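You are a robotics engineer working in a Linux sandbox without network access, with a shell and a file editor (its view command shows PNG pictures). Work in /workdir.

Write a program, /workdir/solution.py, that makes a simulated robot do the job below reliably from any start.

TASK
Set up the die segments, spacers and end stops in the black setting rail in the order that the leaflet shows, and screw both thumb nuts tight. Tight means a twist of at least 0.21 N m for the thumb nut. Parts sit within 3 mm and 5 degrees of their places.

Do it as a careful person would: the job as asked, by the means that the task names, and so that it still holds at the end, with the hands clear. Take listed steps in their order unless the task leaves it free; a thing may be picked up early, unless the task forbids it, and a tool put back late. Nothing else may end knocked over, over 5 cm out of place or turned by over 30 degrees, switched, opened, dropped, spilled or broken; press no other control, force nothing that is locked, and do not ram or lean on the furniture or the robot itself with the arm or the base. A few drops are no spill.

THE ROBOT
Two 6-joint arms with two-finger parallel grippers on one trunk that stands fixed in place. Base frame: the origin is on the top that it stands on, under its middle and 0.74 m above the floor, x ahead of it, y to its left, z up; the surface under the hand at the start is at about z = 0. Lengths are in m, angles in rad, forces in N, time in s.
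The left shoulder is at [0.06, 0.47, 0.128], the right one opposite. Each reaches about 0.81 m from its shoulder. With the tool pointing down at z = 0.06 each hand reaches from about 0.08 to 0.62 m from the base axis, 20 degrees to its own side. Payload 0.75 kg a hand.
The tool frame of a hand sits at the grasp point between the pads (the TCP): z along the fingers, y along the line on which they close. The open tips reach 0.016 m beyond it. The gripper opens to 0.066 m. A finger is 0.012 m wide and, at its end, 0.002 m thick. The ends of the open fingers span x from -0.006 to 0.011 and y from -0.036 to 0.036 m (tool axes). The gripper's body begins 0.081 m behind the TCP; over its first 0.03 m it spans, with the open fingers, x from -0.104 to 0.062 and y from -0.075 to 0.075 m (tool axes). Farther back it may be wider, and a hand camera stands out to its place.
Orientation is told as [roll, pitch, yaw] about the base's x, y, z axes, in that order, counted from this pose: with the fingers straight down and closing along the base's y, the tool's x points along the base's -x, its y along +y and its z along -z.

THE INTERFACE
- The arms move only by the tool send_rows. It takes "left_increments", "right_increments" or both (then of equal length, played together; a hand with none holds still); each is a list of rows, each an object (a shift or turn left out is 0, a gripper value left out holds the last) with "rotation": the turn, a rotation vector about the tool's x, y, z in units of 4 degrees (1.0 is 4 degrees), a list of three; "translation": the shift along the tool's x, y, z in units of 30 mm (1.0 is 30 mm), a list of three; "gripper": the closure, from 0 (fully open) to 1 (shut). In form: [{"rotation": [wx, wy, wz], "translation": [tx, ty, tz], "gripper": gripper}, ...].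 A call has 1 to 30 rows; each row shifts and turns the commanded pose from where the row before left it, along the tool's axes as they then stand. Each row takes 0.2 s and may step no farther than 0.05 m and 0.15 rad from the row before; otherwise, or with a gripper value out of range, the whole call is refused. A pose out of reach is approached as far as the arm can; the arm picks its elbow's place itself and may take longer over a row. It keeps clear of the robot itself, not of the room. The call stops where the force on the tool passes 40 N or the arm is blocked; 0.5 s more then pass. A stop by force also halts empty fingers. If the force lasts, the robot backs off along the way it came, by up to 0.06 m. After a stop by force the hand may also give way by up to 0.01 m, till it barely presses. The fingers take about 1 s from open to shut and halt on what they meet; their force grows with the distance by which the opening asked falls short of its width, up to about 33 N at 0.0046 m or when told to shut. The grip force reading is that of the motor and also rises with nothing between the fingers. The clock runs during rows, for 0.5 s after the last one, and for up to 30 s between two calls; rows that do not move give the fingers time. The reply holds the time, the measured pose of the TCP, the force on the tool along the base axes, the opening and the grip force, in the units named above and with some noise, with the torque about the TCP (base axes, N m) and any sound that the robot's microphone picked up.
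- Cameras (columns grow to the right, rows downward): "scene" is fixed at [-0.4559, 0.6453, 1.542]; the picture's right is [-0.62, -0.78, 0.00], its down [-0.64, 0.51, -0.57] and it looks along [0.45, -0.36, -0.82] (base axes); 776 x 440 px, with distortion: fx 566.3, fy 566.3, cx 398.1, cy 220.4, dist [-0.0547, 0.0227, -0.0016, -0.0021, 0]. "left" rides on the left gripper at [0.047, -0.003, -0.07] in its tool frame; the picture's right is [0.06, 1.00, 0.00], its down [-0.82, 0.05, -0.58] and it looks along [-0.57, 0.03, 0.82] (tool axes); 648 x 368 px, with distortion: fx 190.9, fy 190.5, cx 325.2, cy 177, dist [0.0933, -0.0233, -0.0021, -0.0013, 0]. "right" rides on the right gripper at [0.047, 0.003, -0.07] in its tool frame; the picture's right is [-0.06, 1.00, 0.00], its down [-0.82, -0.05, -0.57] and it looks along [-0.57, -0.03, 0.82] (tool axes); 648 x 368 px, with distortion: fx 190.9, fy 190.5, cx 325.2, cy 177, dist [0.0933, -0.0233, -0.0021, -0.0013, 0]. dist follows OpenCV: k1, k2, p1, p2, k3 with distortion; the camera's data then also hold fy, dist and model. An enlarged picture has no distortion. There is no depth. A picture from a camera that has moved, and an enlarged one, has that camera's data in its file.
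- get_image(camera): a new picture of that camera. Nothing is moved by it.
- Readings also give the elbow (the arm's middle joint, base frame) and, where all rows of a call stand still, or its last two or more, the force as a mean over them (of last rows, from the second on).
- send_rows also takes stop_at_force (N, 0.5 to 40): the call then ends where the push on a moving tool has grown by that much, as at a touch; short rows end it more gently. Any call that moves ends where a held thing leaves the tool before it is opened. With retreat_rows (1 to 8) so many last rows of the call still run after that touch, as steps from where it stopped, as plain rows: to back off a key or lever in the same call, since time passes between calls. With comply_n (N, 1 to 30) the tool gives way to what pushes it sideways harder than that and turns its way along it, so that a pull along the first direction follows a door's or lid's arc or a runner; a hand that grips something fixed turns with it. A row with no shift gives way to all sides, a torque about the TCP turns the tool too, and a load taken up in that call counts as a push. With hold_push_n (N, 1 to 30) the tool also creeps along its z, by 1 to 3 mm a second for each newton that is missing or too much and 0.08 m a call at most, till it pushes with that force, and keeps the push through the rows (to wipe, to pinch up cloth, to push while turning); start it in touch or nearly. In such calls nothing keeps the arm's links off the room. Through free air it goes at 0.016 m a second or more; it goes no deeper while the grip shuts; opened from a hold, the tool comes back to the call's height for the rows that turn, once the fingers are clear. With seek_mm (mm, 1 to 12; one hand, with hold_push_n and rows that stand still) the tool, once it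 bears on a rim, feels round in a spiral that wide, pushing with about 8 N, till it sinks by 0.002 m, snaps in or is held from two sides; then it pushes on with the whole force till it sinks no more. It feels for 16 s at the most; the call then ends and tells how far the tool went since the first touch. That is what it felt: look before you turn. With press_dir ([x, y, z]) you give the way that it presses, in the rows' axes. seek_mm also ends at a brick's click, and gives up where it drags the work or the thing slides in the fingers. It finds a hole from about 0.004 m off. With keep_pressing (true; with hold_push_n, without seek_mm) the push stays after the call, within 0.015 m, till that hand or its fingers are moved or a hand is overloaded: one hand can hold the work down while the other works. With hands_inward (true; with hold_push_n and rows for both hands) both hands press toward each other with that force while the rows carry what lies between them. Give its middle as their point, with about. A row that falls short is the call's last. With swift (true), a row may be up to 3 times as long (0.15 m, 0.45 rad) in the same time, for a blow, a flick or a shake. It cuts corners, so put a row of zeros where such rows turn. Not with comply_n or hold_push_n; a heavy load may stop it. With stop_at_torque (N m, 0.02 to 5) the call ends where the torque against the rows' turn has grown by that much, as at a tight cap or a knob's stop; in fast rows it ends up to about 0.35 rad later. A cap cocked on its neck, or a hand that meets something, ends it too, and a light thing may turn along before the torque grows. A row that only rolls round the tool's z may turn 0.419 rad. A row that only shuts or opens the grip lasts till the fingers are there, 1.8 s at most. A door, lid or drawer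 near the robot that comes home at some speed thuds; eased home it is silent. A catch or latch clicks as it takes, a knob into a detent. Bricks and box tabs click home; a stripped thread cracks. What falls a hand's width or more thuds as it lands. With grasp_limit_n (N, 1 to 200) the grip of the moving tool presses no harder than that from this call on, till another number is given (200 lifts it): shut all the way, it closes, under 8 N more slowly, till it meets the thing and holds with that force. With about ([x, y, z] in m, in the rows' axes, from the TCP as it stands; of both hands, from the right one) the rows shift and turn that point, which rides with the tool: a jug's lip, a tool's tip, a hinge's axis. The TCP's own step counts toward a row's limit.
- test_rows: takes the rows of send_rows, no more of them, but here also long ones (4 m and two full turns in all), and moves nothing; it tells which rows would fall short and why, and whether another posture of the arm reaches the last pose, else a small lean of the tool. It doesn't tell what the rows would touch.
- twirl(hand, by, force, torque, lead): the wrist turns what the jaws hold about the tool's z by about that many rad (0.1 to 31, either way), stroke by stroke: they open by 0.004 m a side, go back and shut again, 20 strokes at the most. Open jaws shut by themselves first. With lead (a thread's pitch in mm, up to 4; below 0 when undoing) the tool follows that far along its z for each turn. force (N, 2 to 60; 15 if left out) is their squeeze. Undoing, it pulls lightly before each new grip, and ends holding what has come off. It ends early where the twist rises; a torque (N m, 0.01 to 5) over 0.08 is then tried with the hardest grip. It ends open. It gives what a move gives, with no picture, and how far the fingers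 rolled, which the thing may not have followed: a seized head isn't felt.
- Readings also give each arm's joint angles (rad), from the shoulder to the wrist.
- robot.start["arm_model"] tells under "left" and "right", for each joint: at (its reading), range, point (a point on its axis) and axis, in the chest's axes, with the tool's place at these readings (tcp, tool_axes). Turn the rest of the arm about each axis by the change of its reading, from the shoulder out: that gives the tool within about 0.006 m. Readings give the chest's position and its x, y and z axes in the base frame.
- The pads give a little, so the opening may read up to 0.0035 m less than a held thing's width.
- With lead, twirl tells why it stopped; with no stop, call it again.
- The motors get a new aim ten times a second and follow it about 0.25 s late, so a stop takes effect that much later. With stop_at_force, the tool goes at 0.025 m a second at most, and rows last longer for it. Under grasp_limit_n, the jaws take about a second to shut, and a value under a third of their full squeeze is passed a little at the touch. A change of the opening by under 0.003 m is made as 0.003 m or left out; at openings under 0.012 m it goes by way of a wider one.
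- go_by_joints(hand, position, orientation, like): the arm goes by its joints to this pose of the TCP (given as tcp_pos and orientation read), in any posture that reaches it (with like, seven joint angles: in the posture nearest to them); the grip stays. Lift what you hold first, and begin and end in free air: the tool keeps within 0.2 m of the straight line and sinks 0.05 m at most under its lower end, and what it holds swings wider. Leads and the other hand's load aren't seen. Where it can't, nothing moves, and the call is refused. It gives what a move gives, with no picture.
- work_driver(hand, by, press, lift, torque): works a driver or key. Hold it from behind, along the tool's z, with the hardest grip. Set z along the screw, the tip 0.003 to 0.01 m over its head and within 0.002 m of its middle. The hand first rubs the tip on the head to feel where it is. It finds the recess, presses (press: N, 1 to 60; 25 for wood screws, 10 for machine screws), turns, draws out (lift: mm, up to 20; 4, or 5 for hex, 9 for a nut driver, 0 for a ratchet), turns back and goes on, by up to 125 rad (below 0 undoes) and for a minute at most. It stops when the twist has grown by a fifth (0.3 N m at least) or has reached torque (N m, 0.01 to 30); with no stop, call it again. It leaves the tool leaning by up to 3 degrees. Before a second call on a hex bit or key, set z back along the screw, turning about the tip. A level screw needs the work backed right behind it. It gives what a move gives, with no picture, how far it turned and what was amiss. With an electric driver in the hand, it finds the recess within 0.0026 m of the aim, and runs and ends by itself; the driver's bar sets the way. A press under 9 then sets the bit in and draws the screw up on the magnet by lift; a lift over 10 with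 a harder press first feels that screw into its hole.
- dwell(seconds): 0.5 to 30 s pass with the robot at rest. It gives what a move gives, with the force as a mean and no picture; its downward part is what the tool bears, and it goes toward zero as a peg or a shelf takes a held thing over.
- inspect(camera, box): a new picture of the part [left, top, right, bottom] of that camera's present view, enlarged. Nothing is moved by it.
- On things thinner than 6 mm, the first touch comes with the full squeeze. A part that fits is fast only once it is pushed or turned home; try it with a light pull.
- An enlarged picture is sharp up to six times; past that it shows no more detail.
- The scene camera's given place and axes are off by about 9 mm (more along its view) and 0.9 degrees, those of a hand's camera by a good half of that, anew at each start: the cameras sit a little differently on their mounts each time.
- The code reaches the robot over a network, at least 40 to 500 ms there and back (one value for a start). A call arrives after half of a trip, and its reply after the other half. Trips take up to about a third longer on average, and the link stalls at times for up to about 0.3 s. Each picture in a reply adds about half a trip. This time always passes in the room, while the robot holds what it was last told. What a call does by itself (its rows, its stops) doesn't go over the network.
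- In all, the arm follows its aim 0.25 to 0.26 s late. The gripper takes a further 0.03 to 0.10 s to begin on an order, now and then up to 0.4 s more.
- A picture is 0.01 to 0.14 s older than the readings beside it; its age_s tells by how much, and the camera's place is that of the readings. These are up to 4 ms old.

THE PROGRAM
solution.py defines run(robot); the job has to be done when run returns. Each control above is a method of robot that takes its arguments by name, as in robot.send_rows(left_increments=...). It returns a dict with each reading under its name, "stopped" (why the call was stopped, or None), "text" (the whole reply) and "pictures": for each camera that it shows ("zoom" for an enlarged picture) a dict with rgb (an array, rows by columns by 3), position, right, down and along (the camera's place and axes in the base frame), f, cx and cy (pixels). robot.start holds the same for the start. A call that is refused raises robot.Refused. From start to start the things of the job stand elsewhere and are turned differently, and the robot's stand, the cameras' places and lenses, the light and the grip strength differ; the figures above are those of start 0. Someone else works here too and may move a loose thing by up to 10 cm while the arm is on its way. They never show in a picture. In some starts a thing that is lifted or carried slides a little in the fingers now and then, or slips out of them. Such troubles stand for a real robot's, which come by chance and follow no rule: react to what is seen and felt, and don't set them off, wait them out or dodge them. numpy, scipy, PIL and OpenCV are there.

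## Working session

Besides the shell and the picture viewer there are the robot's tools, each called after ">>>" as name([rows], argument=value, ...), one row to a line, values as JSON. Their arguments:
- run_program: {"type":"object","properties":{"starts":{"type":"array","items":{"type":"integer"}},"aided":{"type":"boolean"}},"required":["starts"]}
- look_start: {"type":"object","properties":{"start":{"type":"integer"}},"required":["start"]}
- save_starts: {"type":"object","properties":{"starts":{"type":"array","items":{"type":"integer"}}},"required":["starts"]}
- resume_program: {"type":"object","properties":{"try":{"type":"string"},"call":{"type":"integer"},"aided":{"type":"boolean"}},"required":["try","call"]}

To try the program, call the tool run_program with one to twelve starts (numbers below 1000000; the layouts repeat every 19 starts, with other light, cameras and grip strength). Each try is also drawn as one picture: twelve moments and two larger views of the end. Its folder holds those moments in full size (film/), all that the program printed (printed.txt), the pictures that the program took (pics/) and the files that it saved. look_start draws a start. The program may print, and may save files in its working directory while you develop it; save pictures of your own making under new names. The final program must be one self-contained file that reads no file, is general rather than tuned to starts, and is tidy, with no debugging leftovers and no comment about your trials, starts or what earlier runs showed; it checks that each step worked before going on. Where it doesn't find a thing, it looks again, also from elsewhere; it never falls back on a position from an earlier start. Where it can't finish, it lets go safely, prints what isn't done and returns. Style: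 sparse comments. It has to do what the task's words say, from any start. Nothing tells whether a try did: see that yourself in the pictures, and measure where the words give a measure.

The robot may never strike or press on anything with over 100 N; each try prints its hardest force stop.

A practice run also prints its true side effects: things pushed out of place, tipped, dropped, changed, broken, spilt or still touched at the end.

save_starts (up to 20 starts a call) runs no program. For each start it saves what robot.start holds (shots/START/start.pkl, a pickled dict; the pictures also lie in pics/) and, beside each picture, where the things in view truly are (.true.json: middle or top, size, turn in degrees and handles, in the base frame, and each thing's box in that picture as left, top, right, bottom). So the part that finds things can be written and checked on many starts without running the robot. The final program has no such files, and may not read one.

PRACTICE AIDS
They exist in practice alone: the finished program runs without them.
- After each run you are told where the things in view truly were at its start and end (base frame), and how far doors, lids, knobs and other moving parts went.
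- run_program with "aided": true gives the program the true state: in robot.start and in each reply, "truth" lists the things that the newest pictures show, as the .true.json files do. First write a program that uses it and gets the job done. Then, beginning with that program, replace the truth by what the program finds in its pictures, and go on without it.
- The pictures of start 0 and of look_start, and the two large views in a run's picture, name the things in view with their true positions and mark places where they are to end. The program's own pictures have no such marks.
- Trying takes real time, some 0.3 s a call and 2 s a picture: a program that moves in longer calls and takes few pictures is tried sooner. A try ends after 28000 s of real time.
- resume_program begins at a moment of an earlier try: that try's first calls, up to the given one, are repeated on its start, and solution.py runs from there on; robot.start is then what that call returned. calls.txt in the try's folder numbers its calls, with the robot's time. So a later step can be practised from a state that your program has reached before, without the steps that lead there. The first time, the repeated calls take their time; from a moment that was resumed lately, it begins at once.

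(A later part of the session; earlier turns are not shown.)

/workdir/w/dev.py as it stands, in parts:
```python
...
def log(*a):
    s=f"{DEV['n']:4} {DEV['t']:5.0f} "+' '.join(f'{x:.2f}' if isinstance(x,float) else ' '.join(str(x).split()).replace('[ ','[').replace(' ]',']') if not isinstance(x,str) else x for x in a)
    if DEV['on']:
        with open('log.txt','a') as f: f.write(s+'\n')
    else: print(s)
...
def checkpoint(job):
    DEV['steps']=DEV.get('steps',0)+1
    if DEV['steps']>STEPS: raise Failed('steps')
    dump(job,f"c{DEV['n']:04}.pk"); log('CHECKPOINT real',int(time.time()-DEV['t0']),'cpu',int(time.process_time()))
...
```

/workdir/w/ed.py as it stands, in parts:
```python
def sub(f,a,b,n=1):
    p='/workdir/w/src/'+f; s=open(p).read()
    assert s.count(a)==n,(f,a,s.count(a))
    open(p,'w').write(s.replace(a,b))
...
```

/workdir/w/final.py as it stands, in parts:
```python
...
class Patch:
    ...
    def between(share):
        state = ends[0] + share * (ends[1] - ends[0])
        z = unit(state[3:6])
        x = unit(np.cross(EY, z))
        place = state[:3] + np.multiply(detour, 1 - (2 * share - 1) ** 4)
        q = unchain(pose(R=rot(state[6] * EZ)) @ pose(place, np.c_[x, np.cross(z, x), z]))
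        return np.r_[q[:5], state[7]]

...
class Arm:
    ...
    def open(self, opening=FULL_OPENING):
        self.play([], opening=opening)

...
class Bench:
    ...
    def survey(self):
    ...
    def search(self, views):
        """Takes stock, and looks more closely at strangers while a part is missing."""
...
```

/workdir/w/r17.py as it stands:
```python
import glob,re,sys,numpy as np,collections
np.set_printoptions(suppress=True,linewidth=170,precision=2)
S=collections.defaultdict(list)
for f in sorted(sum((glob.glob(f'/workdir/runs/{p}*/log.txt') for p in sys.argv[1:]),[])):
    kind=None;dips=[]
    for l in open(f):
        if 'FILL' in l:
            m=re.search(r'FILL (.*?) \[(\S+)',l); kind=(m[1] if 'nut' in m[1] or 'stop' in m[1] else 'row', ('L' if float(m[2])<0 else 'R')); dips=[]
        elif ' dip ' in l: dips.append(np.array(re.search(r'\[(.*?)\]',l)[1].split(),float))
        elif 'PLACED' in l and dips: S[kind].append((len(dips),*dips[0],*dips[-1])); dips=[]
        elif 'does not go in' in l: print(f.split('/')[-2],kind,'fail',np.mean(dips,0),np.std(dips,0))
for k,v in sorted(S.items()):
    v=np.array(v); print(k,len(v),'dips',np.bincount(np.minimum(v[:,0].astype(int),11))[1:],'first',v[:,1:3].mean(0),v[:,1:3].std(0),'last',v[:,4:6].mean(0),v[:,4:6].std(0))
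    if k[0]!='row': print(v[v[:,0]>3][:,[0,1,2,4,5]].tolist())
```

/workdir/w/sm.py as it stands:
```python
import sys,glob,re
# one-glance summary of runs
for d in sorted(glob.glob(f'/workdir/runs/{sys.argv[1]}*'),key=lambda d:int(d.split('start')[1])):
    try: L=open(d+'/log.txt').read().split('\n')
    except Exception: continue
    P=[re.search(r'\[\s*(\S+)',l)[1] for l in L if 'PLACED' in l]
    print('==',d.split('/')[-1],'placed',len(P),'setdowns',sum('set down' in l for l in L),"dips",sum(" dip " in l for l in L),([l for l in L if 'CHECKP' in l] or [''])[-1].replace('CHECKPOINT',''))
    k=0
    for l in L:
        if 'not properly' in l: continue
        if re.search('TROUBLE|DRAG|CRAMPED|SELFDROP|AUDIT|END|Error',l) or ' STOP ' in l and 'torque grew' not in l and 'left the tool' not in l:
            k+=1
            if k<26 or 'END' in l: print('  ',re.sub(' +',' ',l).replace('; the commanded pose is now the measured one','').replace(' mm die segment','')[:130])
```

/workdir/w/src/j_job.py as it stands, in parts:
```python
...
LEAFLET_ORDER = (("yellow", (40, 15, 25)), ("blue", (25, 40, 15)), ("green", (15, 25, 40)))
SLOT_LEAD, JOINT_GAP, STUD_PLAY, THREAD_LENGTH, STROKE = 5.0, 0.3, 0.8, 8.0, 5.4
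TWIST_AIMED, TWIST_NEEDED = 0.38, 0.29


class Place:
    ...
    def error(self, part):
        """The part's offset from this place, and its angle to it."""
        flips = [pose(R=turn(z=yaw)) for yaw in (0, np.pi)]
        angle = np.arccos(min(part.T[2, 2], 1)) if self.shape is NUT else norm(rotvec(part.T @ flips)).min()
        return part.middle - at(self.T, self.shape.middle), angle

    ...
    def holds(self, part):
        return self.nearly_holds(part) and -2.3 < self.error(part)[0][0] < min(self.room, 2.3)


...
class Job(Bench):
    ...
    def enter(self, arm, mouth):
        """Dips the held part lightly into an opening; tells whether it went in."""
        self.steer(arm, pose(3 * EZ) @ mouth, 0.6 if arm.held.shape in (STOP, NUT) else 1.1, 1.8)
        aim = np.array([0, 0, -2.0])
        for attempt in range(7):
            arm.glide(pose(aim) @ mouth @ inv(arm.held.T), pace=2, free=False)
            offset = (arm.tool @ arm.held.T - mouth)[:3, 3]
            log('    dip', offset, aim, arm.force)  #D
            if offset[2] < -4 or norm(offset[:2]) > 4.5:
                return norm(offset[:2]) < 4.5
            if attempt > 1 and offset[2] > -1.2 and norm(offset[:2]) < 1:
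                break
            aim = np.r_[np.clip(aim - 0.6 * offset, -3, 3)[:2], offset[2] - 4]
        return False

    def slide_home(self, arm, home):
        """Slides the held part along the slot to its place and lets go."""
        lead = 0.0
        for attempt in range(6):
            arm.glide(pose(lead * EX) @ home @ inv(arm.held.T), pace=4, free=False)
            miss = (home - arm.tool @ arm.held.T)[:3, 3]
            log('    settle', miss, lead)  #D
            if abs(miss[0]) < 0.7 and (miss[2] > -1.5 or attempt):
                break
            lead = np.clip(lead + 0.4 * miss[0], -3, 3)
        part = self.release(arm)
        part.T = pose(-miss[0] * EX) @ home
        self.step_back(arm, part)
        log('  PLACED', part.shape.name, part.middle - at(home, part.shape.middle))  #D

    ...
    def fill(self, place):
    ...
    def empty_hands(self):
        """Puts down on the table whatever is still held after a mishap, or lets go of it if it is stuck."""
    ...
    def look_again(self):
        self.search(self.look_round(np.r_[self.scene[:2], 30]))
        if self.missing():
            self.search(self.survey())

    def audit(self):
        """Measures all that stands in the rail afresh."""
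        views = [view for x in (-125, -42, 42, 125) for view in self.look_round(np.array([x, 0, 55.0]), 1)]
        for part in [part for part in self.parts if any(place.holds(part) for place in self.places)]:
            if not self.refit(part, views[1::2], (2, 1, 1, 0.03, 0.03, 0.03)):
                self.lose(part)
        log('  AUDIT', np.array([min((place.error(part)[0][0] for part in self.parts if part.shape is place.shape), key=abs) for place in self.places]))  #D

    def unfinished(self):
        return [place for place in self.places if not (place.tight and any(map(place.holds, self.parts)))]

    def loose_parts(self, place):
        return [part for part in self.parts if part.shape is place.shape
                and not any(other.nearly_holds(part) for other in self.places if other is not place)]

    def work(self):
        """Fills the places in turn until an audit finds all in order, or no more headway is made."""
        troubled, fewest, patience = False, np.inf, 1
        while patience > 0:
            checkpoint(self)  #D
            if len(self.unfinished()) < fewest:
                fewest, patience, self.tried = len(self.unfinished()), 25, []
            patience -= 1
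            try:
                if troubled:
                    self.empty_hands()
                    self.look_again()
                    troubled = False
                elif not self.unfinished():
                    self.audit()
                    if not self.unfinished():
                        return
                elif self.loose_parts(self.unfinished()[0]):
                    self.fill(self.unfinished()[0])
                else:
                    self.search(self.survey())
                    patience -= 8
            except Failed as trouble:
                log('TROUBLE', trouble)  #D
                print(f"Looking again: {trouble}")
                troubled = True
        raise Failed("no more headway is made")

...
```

```bash
cd /workdir && awk '$1<=392 || ($1>=422 && $1<=426) || ($1>=441 && $1<=446)' runs/042_start38/calls.log | cut -c1-70; awk '$1<=423' runs/042_start38/log.txt | cut -c1-330; awk '$1>=457 && $1<=560' runs/042_start38/log.txt | grep -E "dip|PLACED|FILL|settle \[[^]]*\] -?[0-9.]+$|picking" | cut -c1-110
```

```text
377 626.7 right send_rows [117.43, 72.22, 183.54] q [0.6674, 0.3779, 1
378 633.5 right send_rows [383.67, 80.73, 202.63] q [0.1057, 0.0586, 1
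379 639.5 right send_rows [560.17, -49.47, 223.09] q [-0.4642, -0.2457
380 640.5 left go_by_joints [-619.61, -51.1, 229.94] q [0.4475, -0.265
381 642.4 left send_rows [-525.21, -77.51, 217.8] q [0.1113, -0.4306, 
382 642.4 left get_image [-525.21, -77.51, 217.8] q [0.1113, -0.4306, 
383 646.2 left send_rows [-548.16, 42.76, 176.38] q [0.2371, 0.1307, 1
384 646.2 left get_image [-548.16, 42.76, 176.38] q [0.2371, 0.1307, 1
385 649.7 left send_rows [-407.63, 57.81, 201.39] q [-0.2122, -0.1606,
386 649.7 left get_image [-407.63, 57.81, 201.39] q [-0.2122, -0.1606,
387 652.8 left send_rows [-329.73, -20.3, 143.16] q [-0.7738, -0.0822,
388 652.8 left get_image [-329.73, -20.3, 143.16] q [-0.7738, -0.0822,
389 659.3 left send_rows [-354.5, -113.35, 204.21] q [-0.4419, -0.5543
390 659.3 left get_image [-354.5, -113.35, 204.21] q [-0.4419, -0.5543
391 662.0 left send_rows [-256.16, 16.14, 186.77] q [-0.7713, 0.125, 1
392 662.0 left get_image [-256.16, 16.14, 186.77] q [-0.7713, 0.125, 1
422 731.3 right send_rows [44.58, -65.04, 187.37] q [1.1471, 0.1086, 1
423 731.3 right get_image [44.58, -65.04, 187.37] q [1.1471, 0.1086, 1
424 750.1 right send_rows [-73.84, -153.47, 168.65] q [1.306, 0.6938, 
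425 750.1 right get_image [-73.84, -153.47, 168.65] q [1.306, 0.6938, 
426 752.8 right send_rows [-73.94, -153.57, 168.75] q [1.3062, 0.6944,
441 784.1 right send_rows [243.9, -158.59, 63.45] q [0.9533, -0.223, 2
442 784.1 right inspect [243.9, -158.59, 63.45] q [0.9533, -0.223, 2.4
443 787.0 right send_rows [243.9, -158.68, 128.32] q [0.9542, -0.3399,
444 788.0 right go_by_joints [245.42, -158.08, 128.69] q [0.956, -0.33
445 794.5 right send_rows [235.81, -164.93, 129.21] q [1.4848, 0.0776,
446 794.5 right get_image [235.81, -164.93, 129.21] q [1.4848, 0.0776,
 376     0 CHECKPOINT real 1 cpu 0
 380   640   ANCHOR left False [4.1 1.1 3.9 0.7 -0.7 -0.2]
 423   731     identify blue 40 m [-83.2 -152.3 20.3] up [1. -0.2 0.] sup 0.60 paint 0.35 merit 9712 rival 0.73 upright
 423   731   stock 18 missing [] strangers [(array([-184.7, 165.1, 27.5]), 80.88592902878295), (array([277.1, -6.8, 50.]), 97.87629140994316), (array([240.7, 0.1, 41.5]), 67.97809752142527), (array([-265.2, 172.7, 50.7]), 47.06171541961673), (array([-288.3, 6. , 37.2]), 54.871425959352564)]
 423   731 CHECKPOINT real 77 cpu 13
 423   731 FILL blue 40 mm die segment [5. 0. 13.] from [-83.2 -152.3 20.3] up [1. -0.2 0.]
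 423   731   picking right cost 7.84 grip z [1. -0. -0.] y [-0. -1. 0.]
 462   817     dip [0.2 -0.6 -2.4] [0. 0. -2.] [0.5 0.3 0.5]
 463   818     dip [-0.3 -0.1 -5.4] [-0.1 0.4 -6.4] [1.1 1.1 0.1]
 465   821     settle [-1.2 0.1 0.] 0.00
 466   822     settle [-0.9 -0. 0.] -0.48
 467   823     settle [-0.7 -0. 0.] -0.85
 468   824     settle [-0.6 -0. 0.] -1.13
 471   827   PLACED blue 40 mm die segment [0.6 0. -0.2]
 471   827 FILL blue 15 mm die segment [32.8 0. 13.] from [-401. 42.6 43.] up [0. 0. 1.]
 471   827   picking left cost 3.04 grip z [0.3 -0. -0.9] y [-0. -1. 0.]
 496   864     dip [-0.2 -0.7 2.5] [0. 0. -2.] [-0.1 -0.9 -0.4]
 497   866     dip [0.5 -0.3 0.8] [0.1 0.4 -1.5] [1.9 -2.6 1.9]
 498   867     dip [0.2 -0.4 0.4] [-0.2 0.6 -3.2] [-0.7 -0.3 1.9]
 503   872     dip [2.4 0.4 3.4] [0. 0. -2.] [2.5 -5.3 10.2]
 504   874     dip [1.6 0.4 3.8] [-1.4 -0.3 -0.6] [7.1 -14.3 -0.8]
 505   875     dip [-0.1 0.1 3.2] [-2.4 -0.5 -0.2] [6. -9.9 -2.5]
 510   880     dip [0.4 0.4 0.7] [0. 0. -2.] [0.9 -1. 1.6]
 511   882     dip [-0.7 -0.2 -3.7] [-0.2 -0.2 -3.3] [2.1 -5.7 2.1]
 512   883     dip [0.5 -0.6 -8.8] [0.2 -0.1 -7.7] [-1.3 0. 2.3]
 514   885     settle [-1.5 1.7 1.1] 0.00
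 515   886     settle [0.6 2. 0.6] -0.59
 518   889   PLACED blue 15 mm die segment [-1.6 -0.1 -0.6]
 518   889 FILL spacer [50.6 0. 13.] from [274.8 102.1 21.2] up [-0. -0. 1.]
 518   889   picking right cost 0.96 grip z [0. 0. -1.] y [0. 1. 0.]
 537   920     dip [-0.3 0.1 -1.1] [0. 0. -2.] [0.6 2.2 3.1]
 538   922     dip [0.4 0.4 -6.2] [0.2 -0.1 -5.1] [1.1 1.6 2.6]
 540   924     settle [-0.3 -0.4 0.7] 0.00
 543   927   PLACED spacer [1.1 0.1 0.]
 543   927 FILL green 15 mm die segment [68.4 0. 13.] from [378.7 -42.5 43.2] up [-0. 0. 1.]
 543   927   picking right cost 1.88 grip z [0. 0. -1.] y [-0. -1. 0.]
 560   952     dip [0.1 0.2 -1.6] [0. 0. -2.] [2.2 1.9 0.6]
```

```bash
cd /workdir && python3 - <<'E'
exec(open('/workdir/w/ed.py').read())
sub('j_job.py','if attempt > 1 and offset[2] > -1.2','if attempt > 2 and offset[2] > -1.2')
sub('j_job.py','[:2], offset[2] - 4]','[:2], offset[2] - 4 - min(attempt, 2) / 2]')
E
python3 w/fin.py && cp w/final.py w/final_043.py && w/mk.sh 80
```

```text
2020 lines, longest 124
```

>>> run_program(starts=[300,301,302,303,304,305,306,307], aided=true)

```text
start 300: the program ran to its end; ended at 1077 s after 661 calls; force stops 0; side effects: none; picture: runs/043_start300/film.png
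truly, at the start (base frame, m): end stop middle [0.317, 0.412, 0.047], turned -90.0 degrees; long yellow die segment middle [0.211, 0.332, 0.031], turned 144.0 degrees; short yellow die segment middle [0.317, 0.349, 0.044], turned -90.0 degrees; middle yellow die segment middle [0.261, 0.413, 0.031], turned 156.0 degrees; spacer block middle [0.359, 0.316, 0.028], turned -133.0 degrees; middle blue die segment middle [0.324, -0.559, 0.031], turned 82.0 degrees; long blue die segment middle [0.262, 0.09, 0.031], turned -78.0 degrees; short blue die segment middle [0.402, 0.371, 0.044], turned -90.0 degrees; spacer block middle [0.362, -0.412, 0.028], turned 150.0 degrees; short green die segment middle [0.318, -0.408, 0.044], turned -90.0 degrees; middle green die segment middle [0.455, -0.436, 0.031], turned 82.0 degrees; long green die segment middle [0.265, -0.147, 0.031], turned -153.0 degrees; end stop middle [0.318, -0.472, 0.047], turned -90.0 degrees; thumb nut middle [0.437, -0.039, 0.009], turned -151.0 degrees; thumb nut middle [0.099, -0.106, 0.009], turned 145.0 degrees; longest yellow die segment middle [0.402, 0.302, 0.044], turned -90.0 degrees
truly, at the end (base frame, m): end stop middle [0.36, 0.129, 0.047], turned -90.0 degrees; long yellow die segment middle [0.36, 0.091, 0.044], turned 90.0 degrees; short yellow die segment middle [0.36, 0.063, 0.044], turned -90.0 degrees; middle yellow die segment middle [0.36, 0.043, 0.044], turned 90.0 degrees; spacer block middle [0.36, 0.021, 0.035], turned 90.0 degrees; middle blue die segment middle [0.36, -0.002, 0.044], turned 90.0 degrees; long blue die segment middle [0.36, -0.034, 0.044], turned -91.0 degrees; short blue die segment middle [0.36, -0.063, 0.044], turned -90.0 degrees; spacer block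 middle [0.36, -0.08, 0.035], turned -90.0 degrees; short green die segment middle [0.36, -0.098, 0.044], turned 90.0 degrees; middle green die segment middle [0.36, -0.118, 0.044], turned -90.0 degrees; long green die segment middle [0.36, -0.15, 0.044], turned 90.0 degrees; end stop middle [0.36, -0.189, 0.047], turned 90.0 degrees; thumb nut middle [0.36, 0.13, 0.083], turned 65.0 degrees; thumb nut middle [0.36, -0.19, 0.083], turned 108.0 degrees; longest green die segment middle [0.403, -0.46, 0.044], turned -90.0 degrees

start 301: the program ran to its end; ended at 1152 s after 729 calls; force stops 1, the hardest at 40 N; side effects: none; picture: runs/043_start301/film.png
truly, at the start (base frame, m): end stop middle [0.218, 0.412, 0.047], turned -90.0 degrees; long yellow die segment middle [0.381, 0.385, 0.031], turned 124.0 degrees; short yellow die segment middle [0.217, 0.349, 0.044], turned -90.0 degrees; middle yellow die segment middle [0.33, 0.151, 0.031], turned -87.0 degrees; spacer block middle [0.263, 0.488, 0.022], turned 12.0 degrees; middle blue die segment middle [0.372, -0.199, 0.031], turned 25.0 degrees; long blue die segment middle [0.368, 0.07, 0.031], turned -18.0 degrees; short blue die segment middle [0.302, 0.371, 0.044], turned -90.0 degrees; spacer block middle [0.096, -0.359, 0.022], turned -97.0 degrees; middle green die segment middle [0.145, -0.468, 0.054], turned 100.0 degrees; long green die segment middle [0.384, -0.136, 0.031], turned 2.0 degrees; end stop middle [0.218, -0.472, 0.047], turned -90.0 degrees; thumb nut middle [0.142, 0.001, 0.009], turned -5.0 degrees; thumb nut middle [0.201, -0.563, 0.009], turned 150.0 degrees; longest green die segment middle [0.303, -0.46, 0.044], turned -90.0 degrees; longest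 blue die segment middle [0.303, -0.337, 0.044], turned -90.0 degrees
truly, at the end (base frame, m): end stop middle [0.26, 0.129, 0.047], turned -90.0 degrees; long yellow die segment middle [0.26, 0.091, 0.044], turned 90.0 degrees; short yellow die segment middle [0.26, 0.063, 0.044], turned -90.0 degrees; middle yellow die segment middle [0.26, 0.043, 0.044], turned -90.0 degrees; spacer block middle [0.26, 0.021, 0.035], turned -90.0 degrees; middle blue die segment middle [0.26, -0.002, 0.044], turned 90.0 degrees; long blue die segment middle [0.26, -0.035, 0.044], turned -90.0 degrees; short blue die segment middle [0.26, -0.063, 0.044], turned 90.0 degrees; spacer block middle [0.26, -0.08, 0.035], turned 90.0 degrees; short green die segment middle [0.26, -0.098, 0.044], turned 90.0 degrees; middle green die segment middle [0.26, -0.118, 0.044], turned -90.0 degrees; long green die segment middle [0.26, -0.15, 0.044], turned 90.0 degrees; end stop middle [0.26, -0.189, 0.047], turned 90.0 degrees; thumb nut middle [0.26, 0.13, 0.083], turned -23.0 degrees; thumb nut middle [0.26, -0.19, 0.083], turned 62.0 degrees; longest green die segment middle [0.303, -0.46, 0.044], turned -90.0 degrees

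start 302: the program ran to its end; ended at 1083 s after 698 calls; force stops 0; side effects: none; picture: runs/043_start302/film.png
truly, at the start (base frame, m): end stop middle [0.317, 0.412, 0.047], turned -90.0 degrees; long yellow die segment middle [0.469, 0.182, 0.031], turned 10.0 degrees; short yellow die segment middle [0.317, 0.349, 0.044], turned -90.0 degrees; middle yellow die segment middle [0.22, 0.075, 0.031], turned 55.0 degrees; spacer block middle [0.417, 0.517, 0.022], turned -93.0 degrees; middle blue die segment middle [0.29, -0.015, 0.031], turned 36.0 degrees; long blue die segment middle [0.256, 0.454, 0.031], turned -166.0 degrees; short blue die segment middle [0.402, 0.371, 0.044], turned -90.0 degrees; spacer block middle [0.26, -0.11, 0.01], turned 37.0 degrees; short green die segment middle [0.318, -0.408, 0.044], turned -90.0 degrees; middle green die segment middle [0.39, -0.541, 0.031], turned 72.0 degrees; long green die segment middle [0.267, -0.547, 0.031], turned -24.0 degrees; end stop middle [0.318, -0.472, 0.047], turned -90.0 degrees; thumb nut middle [0.436, 0.093, 0.009], turned -138.0 degrees; thumb nut middle [0.469, -0.22, 0.009], turned 84.0 degrees; longest yellow die segment middle [0.402, 0.302, 0.044], turned -90.0 degrees
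truly, at the end (base frame, m): end stop middle [0.36, 0.13, 0.047], turned -90.0 degrees; long yellow die segment middle [0.36, 0.092, 0.044], turned -90.0 degrees; short yellow die segment middle [0.36, 0.065, 0.044], turned 90.0 degrees; middle yellow die segment middle [0.36, 0.045, 0.044], turned 90.0 degrees; spacer block middle [0.36, 0.022, 0.035], turned 90.0 degrees; middle blue die segment middle [0.36, -0.002, 0.044], turned 91.0 degrees; long blue die segment middle [0.36, -0.034, 0.044], turned 91.0 degrees; short blue die segment middle [0.36, -0.062, 0.044], turned -90.0 degrees; spacer block middle [0.36, -0.079, 0.035], turned -90.0 degrees; short green die segment middle [0.36, -0.097, 0.044], turned -90.0 degrees; middle green die segment middle [0.36, -0.117, 0.044], turned 90.0 degrees; long green die segment middle [0.36, -0.15, 0.044], turned -90.0 degrees; end stop middle [0.36, -0.19, 0.047], turned 90.0 degrees; thumb nut middle [0.36, 0.13, 0.083], turned 144.0 degrees; thumb nut middle [0.36, -0.19, 0.083], turned 122.0 degrees; longest green die segment middle [0.403, -0.46, 0.044], turned -90.0 degrees

start 303: the program ran to its end; ended at 1006 s after 602 calls; force stops 0; side effects: none; picture: runs/043_start303/film.png
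truly, at the start (base frame, m): end stop middle [0.318, 0.412, 0.047], turned -90.0 degrees; long yellow die segment middle [0.305, -0.048, 0.031], turned -138.0 degrees; short yellow die segment middle [0.317, 0.349, 0.044], turned -90.0 degrees; middle yellow die segment middle [0.268, 0.458, 0.031], turned -134.0 degrees; spacer block middle [0.451, 0.308, 0.022], turned -70.0 degrees; middle blue die segment middle [0.244, -0.079, 0.031], turned -178.0 degrees; long blue die segment middle [0.223, 0.271, 0.031], turned 104.0 degrees; short blue die segment middle [0.402, 0.371, 0.044], turned -90.0 degrees; spacer block middle [0.222, -0.2, 0.022], turned 94.0 degrees; short green die segment middle [0.317, -0.408, 0.044], turned -90.0 degrees; middle green die segment middle [0.43, -0.063, 0.031], turned -55.0 degrees; long green die segment middle [0.179, -0.037, 0.031], turned 79.0 degrees; end stop middle [0.318, -0.472, 0.047], turned -90.0 degrees; thumb nut middle [0.246, -0.021, 0.009], turned -77.0 degrees; thumb nut middle [0.083, -0.24, 0.009], turned 103.0 degrees; longest yellow die segment middle [0.402, 0.302, 0.044], turned -90.0 degrees
truly, at the end (base frame, m): end stop middle [0.36, 0.129, 0.047], turned -90.0 degrees; long yellow die segment middle [0.36, 0.091, 0.044], turned 90.0 degrees; short yellow die segment middle [0.36, 0.063, 0.044], turned -90.0 degrees; middle yellow die segment middle [0.36, 0.043, 0.044], turned -90.0 degrees; spacer block middle [0.36, 0.021, 0.035], turned 90.0 degrees; middle blue die segment middle [0.36, -0.002, 0.044], turned 90.0 degrees; long blue die segment middle [0.36, -0.036, 0.044], turned -90.0 degrees; short blue die segment middle [0.36, -0.063, 0.044], turned 90.0 degrees; spacer block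 middle [0.36, -0.081, 0.035], turned 90.0 degrees; short green die segment middle [0.36, -0.098, 0.044], turned -90.0 degrees; middle green die segment middle [0.36, -0.118, 0.044], turned -90.0 degrees; long green die segment middle [0.36, -0.151, 0.044], turned -90.0 degrees; end stop middle [0.36, -0.19, 0.047], turned -90.0 degrees; thumb nut middle [0.36, 0.13, 0.083], turned 55.0 degrees; thumb nut middle [0.36, -0.19, 0.083], turned 64.0 degrees; longest green die segment middle [0.403, -0.46, 0.044], turned -90.0 degrees

start 304: the program ran to its end; ended at 1130 s after 716 calls; force stops 0; side effects: none; picture: runs/043_start304/film.png
truly, at the start (base frame, m): end stop middle [0.318, 0.412, 0.047], turned -90.0 degrees; long yellow die segment middle [0.273, -0.101, 0.031], turned 38.0 degrees; short yellow die segment middle [0.317, 0.349, 0.044], turned -90.0 degrees; middle yellow die segment middle [0.265, 0.246, 0.031], turned 120.0 degrees; spacer block middle [0.264, 0.383, 0.022], turned -1.0 degrees; middle blue die segment middle [0.352, -0.242, 0.027], turned 26.0 degrees; long blue die segment middle [0.285, 0.074, 0.031], turned -58.0 degrees; short blue die segment middle [0.403, 0.371, 0.044], turned -90.0 degrees; spacer block middle [0.462, -0.305, 0.022], turned 9.0 degrees; short green die segment middle [0.317, -0.408, 0.044], turned -90.0 degrees; middle green die segment middle [0.205, -0.038, 0.031], turned 46.0 degrees; long green die segment middle [0.446, -0.114, 0.013], turned -112.0 degrees; end stop middle [0.318, -0.472, 0.047], turned -90.0 degrees; thumb nut middle [0.133, 0.124, 0.009], turned -127.0 degrees; thumb nut middle [0.514, -0.209, 0.009], turned -59.0 degrees; longest blue die segment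 middle [0.403, -0.337, 0.044], turned -90.0 degrees
truly, at the end (base frame, m): end stop middle [0.36, 0.129, 0.047], turned -90.0 degrees; long yellow die segment middle [0.36, 0.091, 0.044], turned -90.0 degrees; short yellow die segment middle [0.36, 0.063, 0.044], turned -90.0 degrees; middle yellow die segment middle [0.36, 0.043, 0.044], turned 90.0 degrees; spacer block middle [0.36, 0.02, 0.035], turned -90.0 degrees; middle blue die segment middle [0.36, -0.002, 0.044], turned 91.0 degrees; long blue die segment middle [0.36, -0.035, 0.044], turned -89.0 degrees; short blue die segment middle [0.36, -0.062, 0.044], turned -89.0 degrees; spacer block middle [0.36, -0.08, 0.035], turned 91.0 degrees; short green die segment middle [0.36, -0.098, 0.044], turned -90.0 degrees; middle green die segment middle [0.36, -0.119, 0.044], turned 90.0 degrees; long green die segment middle [0.36, -0.151, 0.044], turned 90.0 degrees; end stop middle [0.36, -0.191, 0.047], turned 90.0 degrees; thumb nut middle [0.36, 0.13, 0.083], turned -146.0 degrees; thumb nut middle [0.36, -0.19, 0.083], turned 7.0 degrees; longest green die segment middle [0.403, -0.46, 0.044], turned -90.0 degrees

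start 305: the program ran to its end; ended at 962 s after 662 calls; force stops 0; side effects: none; picture: runs/043_start305/film.png
truly, at the start (base frame, m): end stop middle [0.268, 0.412, 0.047], turned -90.0 degrees; long yellow die segment middle [0.211, 0.398, 0.031], turned 29.0 degrees; short yellow die segment middle [0.267, 0.349, 0.044], turned -90.0 degrees; middle yellow die segment middle [0.265, 0.496, 0.031], turned 149.0 degrees; spacer block middle [0.222, 0.236, 0.022], turned 170.0 degrees; middle blue die segment middle [0.186, 0.003, 0.031], turned -140.0 degrees; long blue die segment middle [0.166, 0.294, 0.031], turned 131.0 degrees; short blue die segment middle [0.352, 0.371, 0.044], turned -90.0 degrees; spacer block middle [0.197, -0.24, 0.022], turned 53.0 degrees; short green die segment middle [0.267, -0.408, 0.044], turned -90.0 degrees; middle green die segment middle [0.191, -0.422, 0.031], turned -86.0 degrees; long green die segment middle [0.391, -0.194, 0.031], turned -168.0 degrees; end stop middle [0.268, -0.472, 0.047], turned -90.0 degrees; thumb nut middle [0.169, -0.129, 0.009], turned -138.0 degrees; thumb nut middle [0.253, -0.029, 0.009], turned 178.0 degrees; leaflet middle [0.533, -0.034, 0.133], turned -92.0 degrees
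truly, at the end (base frame, m): end stop middle [0.31, 0.129, 0.047], turned 90.0 degrees; long yellow die segment middle [0.31, 0.091, 0.044], turned -90.0 degrees; short yellow die segment middle [0.31, 0.063, 0.044], turned 90.0 degrees; middle yellow die segment middle [0.31, 0.043, 0.044], turned -90.0 degrees; spacer block middle [0.31, 0.021, 0.035], turned -90.0 degrees; middle blue die segment middle [0.31, -0.001, 0.044], turned -90.0 degrees; long blue die segment middle [0.31, -0.034, 0.044], turned 90.0 degrees; short blue die segment middle [0.31, -0.062, 0.044], turned 90.0 degrees; spacer block middle [0.31, -0.08, 0.035], turned 90.0 degrees; short green die segment middle [0.31, -0.098, 0.044], turned -90.0 degrees; middle green die segment middle [0.31, -0.118, 0.044], turned 90.0 degrees; long green die segment middle [0.31, -0.151, 0.044], turned -90.0 degrees; end stop middle [0.31, -0.19, 0.047], turned -90.0 degrees; thumb nut middle [0.31, -0.19, 0.083], turned -130.0 degrees; thumb nut middle [0.31, 0.13, 0.083], turned 124.0 degrees; longest green die segment middle [0.353, -0.46, 0.044], turned -90.0 degrees

start 306: the program ran to its end; ended at 993 s after 633 calls; force stops 0; side effects: none; picture: runs/043_start306/film.png
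truly, at the start (base frame, m): end stop middle [0.318, 0.412, 0.047], turned -90.0 degrees; long yellow die segment middle [0.26, -0.081, 0.031], turned 30.0 degrees; short yellow die segment middle [0.317, 0.349, 0.044], turned -90.0 degrees; middle yellow die segment middle [0.438, 0.485, 0.031], turned -32.0 degrees; spacer block middle [0.21, 0.362, 0.022], turned 103.0 degrees; middle blue die segment middle [0.272, -0.03, 0.031], turned 28.0 degrees; long blue die segment middle [0.233, 0.414, 0.031], turned -36.0 degrees; short blue die segment middle [0.402, 0.371, 0.044], turned -90.0 degrees; spacer block middle [0.455, -0.336, 0.022], turned 92.0 degrees; short green die segment middle [0.317, -0.408, 0.044], turned -90.0 degrees; middle green die segment middle [0.325, -0.55, 0.031], turned 13.0 degrees; long green die segment middle [0.239, -0.53, 0.031], turned 141.0 degrees; end stop middle [0.318, -0.472, 0.047], turned -90.0 degrees; thumb nut middle [0.441, 0.029, 0.009], turned 63.0 degrees; thumb nut middle [0.109, -0.009, 0.009], turned -179.0 degrees; longest yellow die segment middle [0.402, 0.302, 0.044], turned -90.0 degrees
truly, at the end (base frame, m): end stop middle [0.36, 0.13, 0.047], turned -90.0 degrees; long yellow die segment middle [0.36, 0.092, 0.044], turned 90.0 degrees; short yellow die segment middle [0.36, 0.065, 0.044], turned -90.0 degrees; middle yellow die segment middle [0.36, 0.045, 0.044], turned -90.0 degrees; spacer block middle [0.36, 0.022, 0.035], turned -90.0 degrees; middle blue die segment middle [0.36, 0.0, 0.044], turned -90.0 degrees; long blue die segment middle [0.36, -0.033, 0.044], turned 90.0 degrees; short blue die segment middle [0.36, -0.062, 0.044], turned -90.0 degrees; spacer block middle [0.36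, -0.08, 0.035], turned 90.0 degrees; short green die segment middle [0.36, -0.097, 0.044], turned -90.0 degrees; middle green die segment middle [0.36, -0.117, 0.044], turned -90.0 degrees; long green die segment middle [0.36, -0.151, 0.044], turned 90.0 degrees; end stop middle [0.36, -0.19, 0.047], turned -89.0 degrees; thumb nut middle [0.36, 0.13, 0.083], turned 170.0 degrees; thumb nut middle [0.36, -0.19, 0.083], turned -132.0 degrees; longest green die segment middle [0.403, -0.46, 0.044], turned -90.0 degrees

start 307: the program ran to its end; ended at 1229 s after 677 calls; force stops 0; side effects: none; picture: runs/043_start307/film.png
truly, at the start (base frame, m): end stop middle [0.317, 0.412, 0.047], turned -90.0 degrees; long yellow die segment middle [0.463, -0.059, 0.031], turned -14.0 degrees; short yellow die segment middle [0.317, 0.349, 0.044], turned -90.0 degrees; middle yellow die segment middle [0.274, 0.457, 0.031], turned 38.0 degrees; spacer block middle [0.26, 0.337, 0.022], turned 152.0 degrees; middle blue die segment middle [0.217, -0.204, 0.031], turned 37.0 degrees; long blue die segment middle [0.472, 0.048, 0.031], turned 94.0 degrees; short blue die segment middle [0.402, 0.371, 0.044], turned -90.0 degrees; spacer block middle [0.19, -0.337, 0.022], turned 78.0 degrees; short green die segment middle [0.318, -0.408, 0.044], turned -90.0 degrees; middle green die segment middle [0.237, -0.347, 0.031], turned 73.0 degrees; long green die segment middle [0.188, -0.281, 0.031], turned 131.0 degrees; end stop middle [0.318, -0.472, 0.047], turned -90.0 degrees; thumb nut middle [0.5, 0.27, 0.009], turned -153.0 degrees; thumb nut middle [0.223, 0.143, 0.009], turned -1.0 degrees; longest yellow die segment middle [0.402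, 0.302, 0.044], turned -90.0 degrees
truly, at the end (base frame, m): end stop middle [0.36, 0.129, 0.047], turned -90.0 degrees; long yellow die segment middle [0.36, 0.091, 0.044], turned 90.0 degrees; short yellow die segment middle [0.36, 0.064, 0.044], turned -90.0 degrees; middle yellow die segment middle [0.36, 0.044, 0.044], turned 90.0 degrees; spacer block middle [0.36, 0.021, 0.035], turned -90.0 degrees; middle blue die segment middle [0.36, -0.001, 0.044], turned -90.0 degrees; long blue die segment middle [0.36, -0.034, 0.044], turned 90.0 degrees; short blue die segment middle [0.36, -0.061, 0.044], turned 90.0 degrees; spacer block middle [0.36, -0.079, 0.035], turned 90.0 degrees; short green die segment middle [0.36, -0.096, 0.044], turned -90.0 degrees; middle green die segment middle [0.36, -0.116, 0.044], turned 90.0 degrees; long green die segment middle [0.36, -0.151, 0.044], turned -90.0 degrees; end stop middle [0.36, -0.19, 0.047], turned 90.0 degrees; thumb nut middle [0.36, 0.13, 0.083], turned 93.0 degrees; thumb nut middle [0.36, -0.19, 0.083], turned 12.0 degrees; longest green die segment middle [0.403, -0.46, 0.044], turned -90.0 degrees
```

```bash
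cd /workdir; python3 w/sm.py 043; python3 w/r17.py 043; grep -h ANCHOR runs/043*/log.txt | cut -c1-80
```

```text
== 043_start300 placed 16 setdowns 1 dips 36  645  1046  real 1004 cpu 95
    660 1071 AUDIT [1. 0.2 0.7 0.9 0.7 -0.1 -0. -0.4 -0.1 -0.2 -0.6 -1.2 -0.7 -0.4 0.1]
    661 1077 END []
== 043_start301 placed 15 setdowns 2 dips 38  713  1122  real 1196 cpu 142
    364 564 picking right cost 2.32 grip z [-0.3 0. -0.9] y [0. 1. 0.] CRAMPED [2.4 0. 32.6]
    441 694 TROUBLE the green 25 cannot be reached
    480 788 picking right cost 3.63 grip z [0. 0.6 -0.8] y [-1. 0. 0.] CRAMPED [0. 7. 46.6]
    488 801 STOP send_rows stopped in row 1 (right hand): the force on the tool passed its limit at 40 N (the readings are from after
    488 801 TROUBLE the right arm: stopped in row 1 (right hand): the force on the tool passed its limit at 40 N (the readings are fr
    522 842 picking right cost 3.85 grip z [0. 0.6 -0.8] y [-1. 0. 0.] CRAMPED [0. 7. 46.6]
    728 1147 AUDIT [1. 0.2 0.8 0.2 0.3 0.5 0.5 0.8 0.7 -0. -0.5 -0.6 -0.8 -0.3 0.]
    729 1152 END []
== 043_start302 placed 17 setdowns 2 dips 37  682  1054  real 1050 cpu 102
    664 1033 AUDIT [0.1 0.6 -1. -0.2 -1.1 -1.1 0.3 -0.3 -1.1 -0.6 -1.1 -0.4 1.1 0.8 0.1]
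    697 1078 AUDIT [-0.2 0.4 -1. -0.3 -1.3 -1.3 0. -0.5 -1.5 -0.9 -1.4 -1.8 -1.6 0.6 -0.1]
    698 1083 END []
== 043_start303 placed 15 setdowns 0 dips 39  586   975  real 928 cpu 79
    288 502 TROUBLE the right arm: stopped in row 5 (right hand): the held thing left the tool
    601 1000 AUDIT [0.7 0.3 0.5 0.6 0.9 -0.1 -0. 1. 0.5 0.5 0. -0.3 0.1 0.5 0.1]
    602 1006 END []
== 043_start304 placed 16 setdowns 3 dips 37  700  1102  real 1158 cpu 159
    715 1125 AUDIT [1. 0.2 1. 0.8 -0.2 0. 0.5 0.1 -0.9 -0.4 -0.3 -0.1 -0.5 0.6 -0.]
    716 1130 END []
== 043_start305 placed 15 setdowns 1 dips 37  646   931  real 940 cpu 77
    661 956 AUDIT [0.8 0. 0.2 0.7 -0.2 -0.5 -0. -0.5 -1.2 -0.2 -0.2 0. -0.3 0.5 0.]
    662 961 END []
== 043_start306 placed 15 setdowns 1 dips 46  617   962  real 939 cpu 79
    632 988 AUDIT [-0.3 0.1 -0.3 -0.5 -0.8 -1.9 -1.2 -0.3 -0.6 -0.8 -0.8 -1.3 -0.4 -0.2 -0.]
    633 993 END []
== 043_start307 placed 15 setdowns 2 dips 33  661  1196  real 1100 cpu 96
    227 446 TROUBLE the left arm: stopped in row 7 (left hand): the held thing left the tool
    522 938 TROUBLE the right arm: stopped in row 5 (right hand): the held thing left the tool
    676 1223 AUDIT [0.5 -0. 0.1 0.2 -0.6 -0.8 -0.9 -1.3 -1.6 -1.9 -1.9 -1.8 -1. 0.2 -0.2]
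    677 1229 END []
('end stop', 'L') 8 dips [0 3 3 0 0 0 1 0 0 1] first [0.1  0.21] [0.33 0.43] last [ 0.11 -0.18] [0.69 0.92]
[[7.0, 0.4, 0.7, 0.7, -1.8], [10.0, 0.1, 0.0, -0.1, 0.9]]
('end stop', 'R') 8 dips [0 7 1] first [0.24 0.38] [0.53 0.28] last [-0.3   0.05] [0.57 0.44]
[]
('row', 'L') 40 dips [ 3 21 12  3  1] first [0.09 0.24] [0.67 0.73] last [ 0.17 -0.12] [0.67 0.78]
('row', 'R') 48 dips [ 1 27 18  1  1] first [0.19 0.3 ] [0.69 0.83] last [-0.07  0.12] [0.8  0.51]
('thumb nut', 'L') 8 dips [0 4 4] first [-0.05  0.19] [0.49 0.6 ] last [-0.05  0.14] [0.64 0.37]
[]
('thumb nut', 'R') 8 dips [0 6 2] first [0.08 0.12] [0.37 0.52] last [0.11 0.05] [0.24 0.24]
[]
 187   358   ANCHOR left False [0.7 -0.6 11.6 -1.2 -1. -0.3]
 646  1048   ANCHOR right False [1.9 1.3 11.6 1. -1.3 -0.3]
 169   298   ANCHOR left False [0.6 -1.4 11.2 -1.4 -0.8 0.]
 491   806   ANCHOR right False [0.9 0.1 2.8 0. -1.1 -0.2]
 714  1123   ANCHOR right False [1.8 2. 9.3 1.3 -1. -0.3]
 174   305   ANCHOR left False [0.2 -1.6 11.2 -1.2 -0.9 -0.3]
 650  1008   ANCHOR right False [1. 0.9 9.9 0.9 -1.1 -0.1]
 169   320   ANCHOR left False [0.9 -1.8 12.6 -1.4 -1.3 -0.2]
 290   504   ANCHOR right False [0.1 0. 1.4 -0. -0.1 0.1]
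 587   977   ANCHOR right False [1.3 1.9 11.4 1. -1.2 -0.3]
 211   387   ANCHOR left False [0.9 -1.2 13.2 -1.4 -1.2 -0.4]
 701  1103   ANCHOR right False [0.1 0.5 11.2 1.2 -1. 0.1]
 171   296   ANCHOR left False [0.2 -0.5 11.3 -1.3 -0.8 -0.1]
 647   932   ANCHOR right False [1.1 1.9 9.7 1. -1. -0.]
 177   316   ANCHOR left False [0.7 -2.3 12.8 -1.5 -1. -0.3]
 618   964   ANCHOR right False [1.1 2.1 10.8 1.2 -1. -0.4]
 161   328   ANCHOR left False [-0.2 -1.3 11.7 -1.2 -0.9 -0.5]
 229   450   ANCHOR left False [0.1 0. 0.1 -0. 0. -0.1]
 524   941   ANCHOR right False [0. -0.7 0. 0. -0.1 0.1]
 662  1198   ANCHOR right False [1.4 0.8 11.8 1.1 -1.3 -0.4]
```

```bash
cd /workdir && ls runs/043_start307 | grep -v "^[cvfo][0-9]" ; ls runs/043_start307/pics | tail -4; ls runs/043_start307/film | tail -5; find runs/043_start307 -name "*true*" | head -3; find shots -name "*.true.json" | head -1 | xargs head -c 500
```

```text
calls.log
calls.txt
film
film.png
log.txt
pics
printed.txt
solution.py
730_right.json
730_right.png
731_zoom.json
731_zoom.png
07_549s.png
08_757s.png
09_934s.png
10_1091s.png
11_1229s.png
{"time_s": 0.0, "things": [{"name": "end stop", "centre": [0.318, 0.412, 0.047], "size": [0.036, 0.026, 0.054], "yaw": -90.0, "tilt": 0, "foot_top_z": [0.02, 0.074], "box": [298, 147, 315, 172]}, {"name": "long yellow die segment", "centre": [0.463, -0.059, 0.031], "size": [0.04, 0.026, 0.061], "yaw": -14.0, "tilt": 0, "foot_top_z": [0.0, 0.061], "box": [469, 214, 485, 243]}, {"name": "short yellow die segment", "centre": [0.317, 0.349, 0.044], "size": [0.015, 0.026, 0.061], "yaw": -90.0, "tilt"
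```

```bash
cd /workdir && awk '$1>=480 && $1<=540' runs/043_start301/log.txt | cut -c1-170 | sed 's/ mm die segment//' | grep -v stock; awk '$1>=484 && $1<=490' runs/043_start301/calls.log | cut -c1-240; grep -E "PLACED|settle \[[^]]*\] -?[0-9.]+$" runs/043_start307/log.txt | sed 's/ mm die segment//' | tail -32 | cut -c1-70
```

```text
 480   788   picking right cost 3.63 grip z [0. 0.6 -0.8] y [-1. 0. 0.] CRAMPED [0. 7. 46.6]
 485   797     refit green 25  n 229 sup 0.75 moved [0.3 -0.3 -0.4] [-0. -0.1 0.2] at [431.9 -90.4 23.6]
 485   797     settle [0.7 -0.1 -7.] [-0.9 -0.2 0.4] [2. 33.1 8.1 -4.4 -24.7 -3.1] [-0.9 0.4 5.6]
 486   798     settle [-0.1 0.1 0.3] [-0.1 -0.1 0.2] [2.4 2.1 -2.3 -1.3 2.8 -0.4] [-0.5 -0.2 4.2]
 487   800     settle [-0. -0.7 -2.6] [-0.2 0. 0.] [-0.2 8.2 5.6 0.6 -11.2 -0.9] [-6.4 -1.8 36.7]
 488   801   STOP send_rows stopped in row 1 (right hand): the force on the tool passed its limit at 40 N (the readings are from after the stop); the commanded pose is no
 488   801 TROUBLE the right arm: stopped in row 1 (right hand): the force on the tool passed its limit at 40 N (the readings are from after the stop); the commanded pose
 488   801 CHECKPOINT real 954 cpu 127
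 491   806   ANCHOR right False [0.9 0.1 2.8 0. -1.1 -0.2]
 500   821 CHECKPOINT real 971 cpu 128
 500   821 FILL green 25 [88.7 0. 13.] from [431.9 -90.4 23.6] up [0. 0.8 0.6]
 522   842   picking right cost 3.85 grip z [0. 0.6 -0.8] y [-1. 0. 0.] CRAMPED [0. 7. 46.6]
 527   850     refit green 25  n 222 sup 0.73 moved [0.1 0. -0.4] [0. -0.1 -0.] at [432. -90.4 23.2]
 527   850     settle [-2.9 -2.2 -5.] [-0.4 -0. 0.3] [18.5 10.7 13.4 2.6 -17.4 11.3] [-0.2 -0.9 5.6]
 528   852     settle [-1.8 -0.5 0.6] [-0. 0. 0.] [10.3 -2.5 -0.6 2.4 3.6 8.6] [0.3 -0.8 4.8]
 529   852     settle [1.4 -0.7 0.] [-0.5 0. -0.] [-9.8 4.6 -1.9 -0.4 5.3 -9.2] [4.1 -0.2 -4.1]
 530   854     settle [0.6 0. -1.8] [0. -0.1 0.] [-1.4 5.6 3.8 -2.5 -9.9 0.] [-1.5 -1.7 11.]
 531   855     settle [0.7 0.1 -1.7] [0. -0.1 0.1] [-1. 5.6 3.3 -2.8 -9.5 -1.4] [-4.1 -0.2 19.]
 532   856     settle [0.6 0.3 -1.5] [0.2 0. -0.1] [-4.3 3.5 3.6 -0.4 -9.8 -1.8] [-6.1 -0.1 23.]
 533   857   gripped 24.70 25.00
 535   859     held green 25  n 246 sup 0.80 moved [-13. -0. 10.2] [0.2 -40.4 0.1] at [432.3 -78.8 121.8]
 535   859   destination inf 4.08
 535   859   to [252. -141. 0.] [0. 0. 1.] False
 539   867     held green 25  n 302 sup 0.83 moved [-0. -0. 0.] [0. 0.3 -0.] at [252.2 -140.6 45.6]
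 539   867     settle [-0.6 -0.4 0.8] [0.3 0.2 -0.2] [6.8 -5.4 1.1 -3.8 -0.9 12.9] [1.2 0.3 1.9]
 539   867     settle [-0.6 -0.4 -11.2] [0.3 0.2 -0.2] [7.3 23. 25.7 -3.4 -53.9 12.5] [1.2 0.3 1.9]
 540   868     settle [-0.7 0.2 -1.4] [-0.1 -0. -0.] [-1. 6.9 0.1 1.2 -6.2 -1.] [0.5 -0.2 1.8]
484 797.2 right send_rows [431.35, -71.8, 74.53] q [0.0646, -0.5022, 2.5932, -0.022, 1.231, 0.0197] c [0.0635, -0.4551, 2.5858, -0.0195, 1.2197, 0.0197] w 29.8 0.0 F [-0.9, 0.4, 5.6]
485 797.2 right inspect [431.35, -71.8, 74.53] q [0.0646, -0.5022, 2.5932, -0.022, 1.231, 0.0197] c [0.0635, -0.4551, 2.5858, -0.0195, 1.2197, 0.0197] w 29.8 None F [-0.9, 0.4, 5.6]
486 798.5 right send_rows [432.03, -71.82, 67.15] q [0.0641, -0.4712, 2.6036, -0.0251, 1.2036, 0.017] c [0.0676, -0.4263, 2.5949, -0.0233, 1.1953, 0.0185] w 29.8 0.0 F [-0.5, -0.2, 4.2]
487 800.2 right send_rows [431.93, -70.98, 42.05] q [0.0671, -0.3936, 2.6524, -0.0264, 1.077, 0.0165] c [0.0682, -0.3416, 2.6506, -0.0215, 1.0563, 0.0181] w 29.5 0.0 F [-6.4, -1.8, 36.7]
488 801.3 right send_rows [431.94, -71.16, 41.86] q [0.0648, -0.3929, 2.6528, -0.0246, 1.0768, 0.0134] c [0.0676, -0.3379, 2.653, -0.0203, 1.0513, 0.0177] w 29.8 0.1 F [-2.5, 1.4, 4.3]
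489 802.4 right send_rows [432.33, -71.17, 41.85] q [0.0648, -0.3929, 2.6529, -0.0269, 1.0768, 0.0145] c [0.0648, -0.3929, 2.6528, -0.0246, 1.0768, 0.0134] w 41.5 0.0 F [1.8, -2.4, 3.0]
490 805.3 right send_rows [432.27, -70.49, 129.26] q [0.0632, -0.5759, 2.4426, -0.0269, 1.4772, 0.0135] c [0.0644, -0.593, 2.4385, -0.0281, 1.4761, 0.0182] w 41.8 0.0 F [0.6, 0.5, -5.3]
 192   384   PLACED yellow 40 [0.3 -0.5 0.3]
 214   424     settle [-0.3 -0.9 -0.2] 0.00
 217   427   PLACED yellow 15 [0.5 -0.7 -0.4]
 283   555     settle [-1.7 -0.8 -0.4] 0.00
 284   556     settle [-0.2 -0.5 -0.7] -0.69
 287   559   PLACED yellow 25 [-1.1 0. -0.3]
 311   601     settle [-0.9 -0.8 1.2] 0.00
 312   602     settle [-0.5 -1. 1.1] -0.35
 315   605   PLACED spacer [-0.1 0.1 -0.4]
 338   648     settle [0.1 0.5 -0.2] 0.00
 341   651   PLACED blue 25 [-1.2 -0.6 -0.8]
 369   699     settle [-0.9 -1. 0.] 0.00
 370   700     settle [-0.5 -1. -0.1] -0.35
 373   703   PLACED blue 40 [0.6 -0.4 -0.6]
 396   742     settle [0.2 -0.8 0.6] 0.00
 399   745   PLACED blue 15 [1.7 0.4 -0.]
 424   789     settle [0.7 0.9 -0.8] 0.00
 427   792   PLACED spacer [-0. -0.1 0.3]
 452   830     settle [1.2 0.1 -1.5] 0.00
 453   832     settle [1.2 0.2 -1.2] 0.49
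 454   833     settle [0.5 0.4 -0.5] 0.98
 457   836   PLACED green 15 [0.3 -0.1 -0.3]
 480   872     settle [2.1 0.4 -1.2] 0.00
 481   873     settle [1.9 0.5 -1.] 0.83
 482   874     settle [0.6 0.4 -1.] 1.57
 485   877   PLACED green 25 [-0.4 -0.1 -0.2]
 507   915     settle [-0.7 0.5 -0.3] 0.00
 508   916     settle [1.7 0.7 -0.1] -0.29
 509   918     settle [0. 0.8 0.9] 0.38
 512   921   PLACED green 40 [-1. 0.4 -0.4]
 559  1003   PLACED end stop [-0.5 -0.3 -0.3]
 605  1084   PLACED thumb nut [0.6 -0.2 0.1]
```

```bash
cd /workdir && python3 - <<'E'
exec(open('/workdir/w/ed.py').read())
sub('j_job.py','-2.3 < self.error(part)[0][0] < min(self.room, 2.3)','-PLAY < self.error(part)[0][0] < min(self.room, PLAY)')
sub('j_job.py','''SLOT_LEAD, JOINT_GAP, STUD_PLAY, THREAD_LENGTH, STROKE = 5.0, 0.3, 0.8, 8.0, 5.4
TWIST_AIMED, TWIST_NEEDED = 0.38, 0.29
''','''PLAY, SLOT_LEAD, JOINT_GAP, STUD_PLAY = 1.9, 5.0, 0.3, 0.8
THREAD_LENGTH, STROKE, TWIST_AIMED, TWIST_NEEDED = 8.0, 5.4, 0.38, 0.29
''')
sub('j_job.py','if abs(miss[0]) < 0.7 and','if -1 < miss[0] < 0.7 and')
between('j_job.py','''    def work(self):''','''            except Failed as trouble:
                log('TROUBLE', trouble)  #D
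                print(f"Looking again''','''    def work(self):
        """Fills the places in turn, with an audit before the row is closed and one at the end."""
        troubled, audited, fewest, patience = False, False, np.inf, 1
        while patience > 0:
            checkpoint(self)  #D
            due = self.unfinished()
            if len(due) < fewest:
                fewest, patience, self.tried = len(due), 30, []
            patience -= 1
            try:
                if troubled:
                    self.empty_hands()
                    self.look_again()
                    troubled = False
                elif due in ([], self.places[-2:]) and not audited:
                    self.audit()
                    audited = True
                elif not due:
                    return
                elif self.loose_parts(due[0]):
                    audited = False
                    self.fill(due[0])
                else:
                    self.search(self.survey())
                    patience -= 9
''')
E
python3 w/fin.py && cp w/final.py w/final_044.py && w/mk.sh 90
```

```text
2023 lines, longest 124
```

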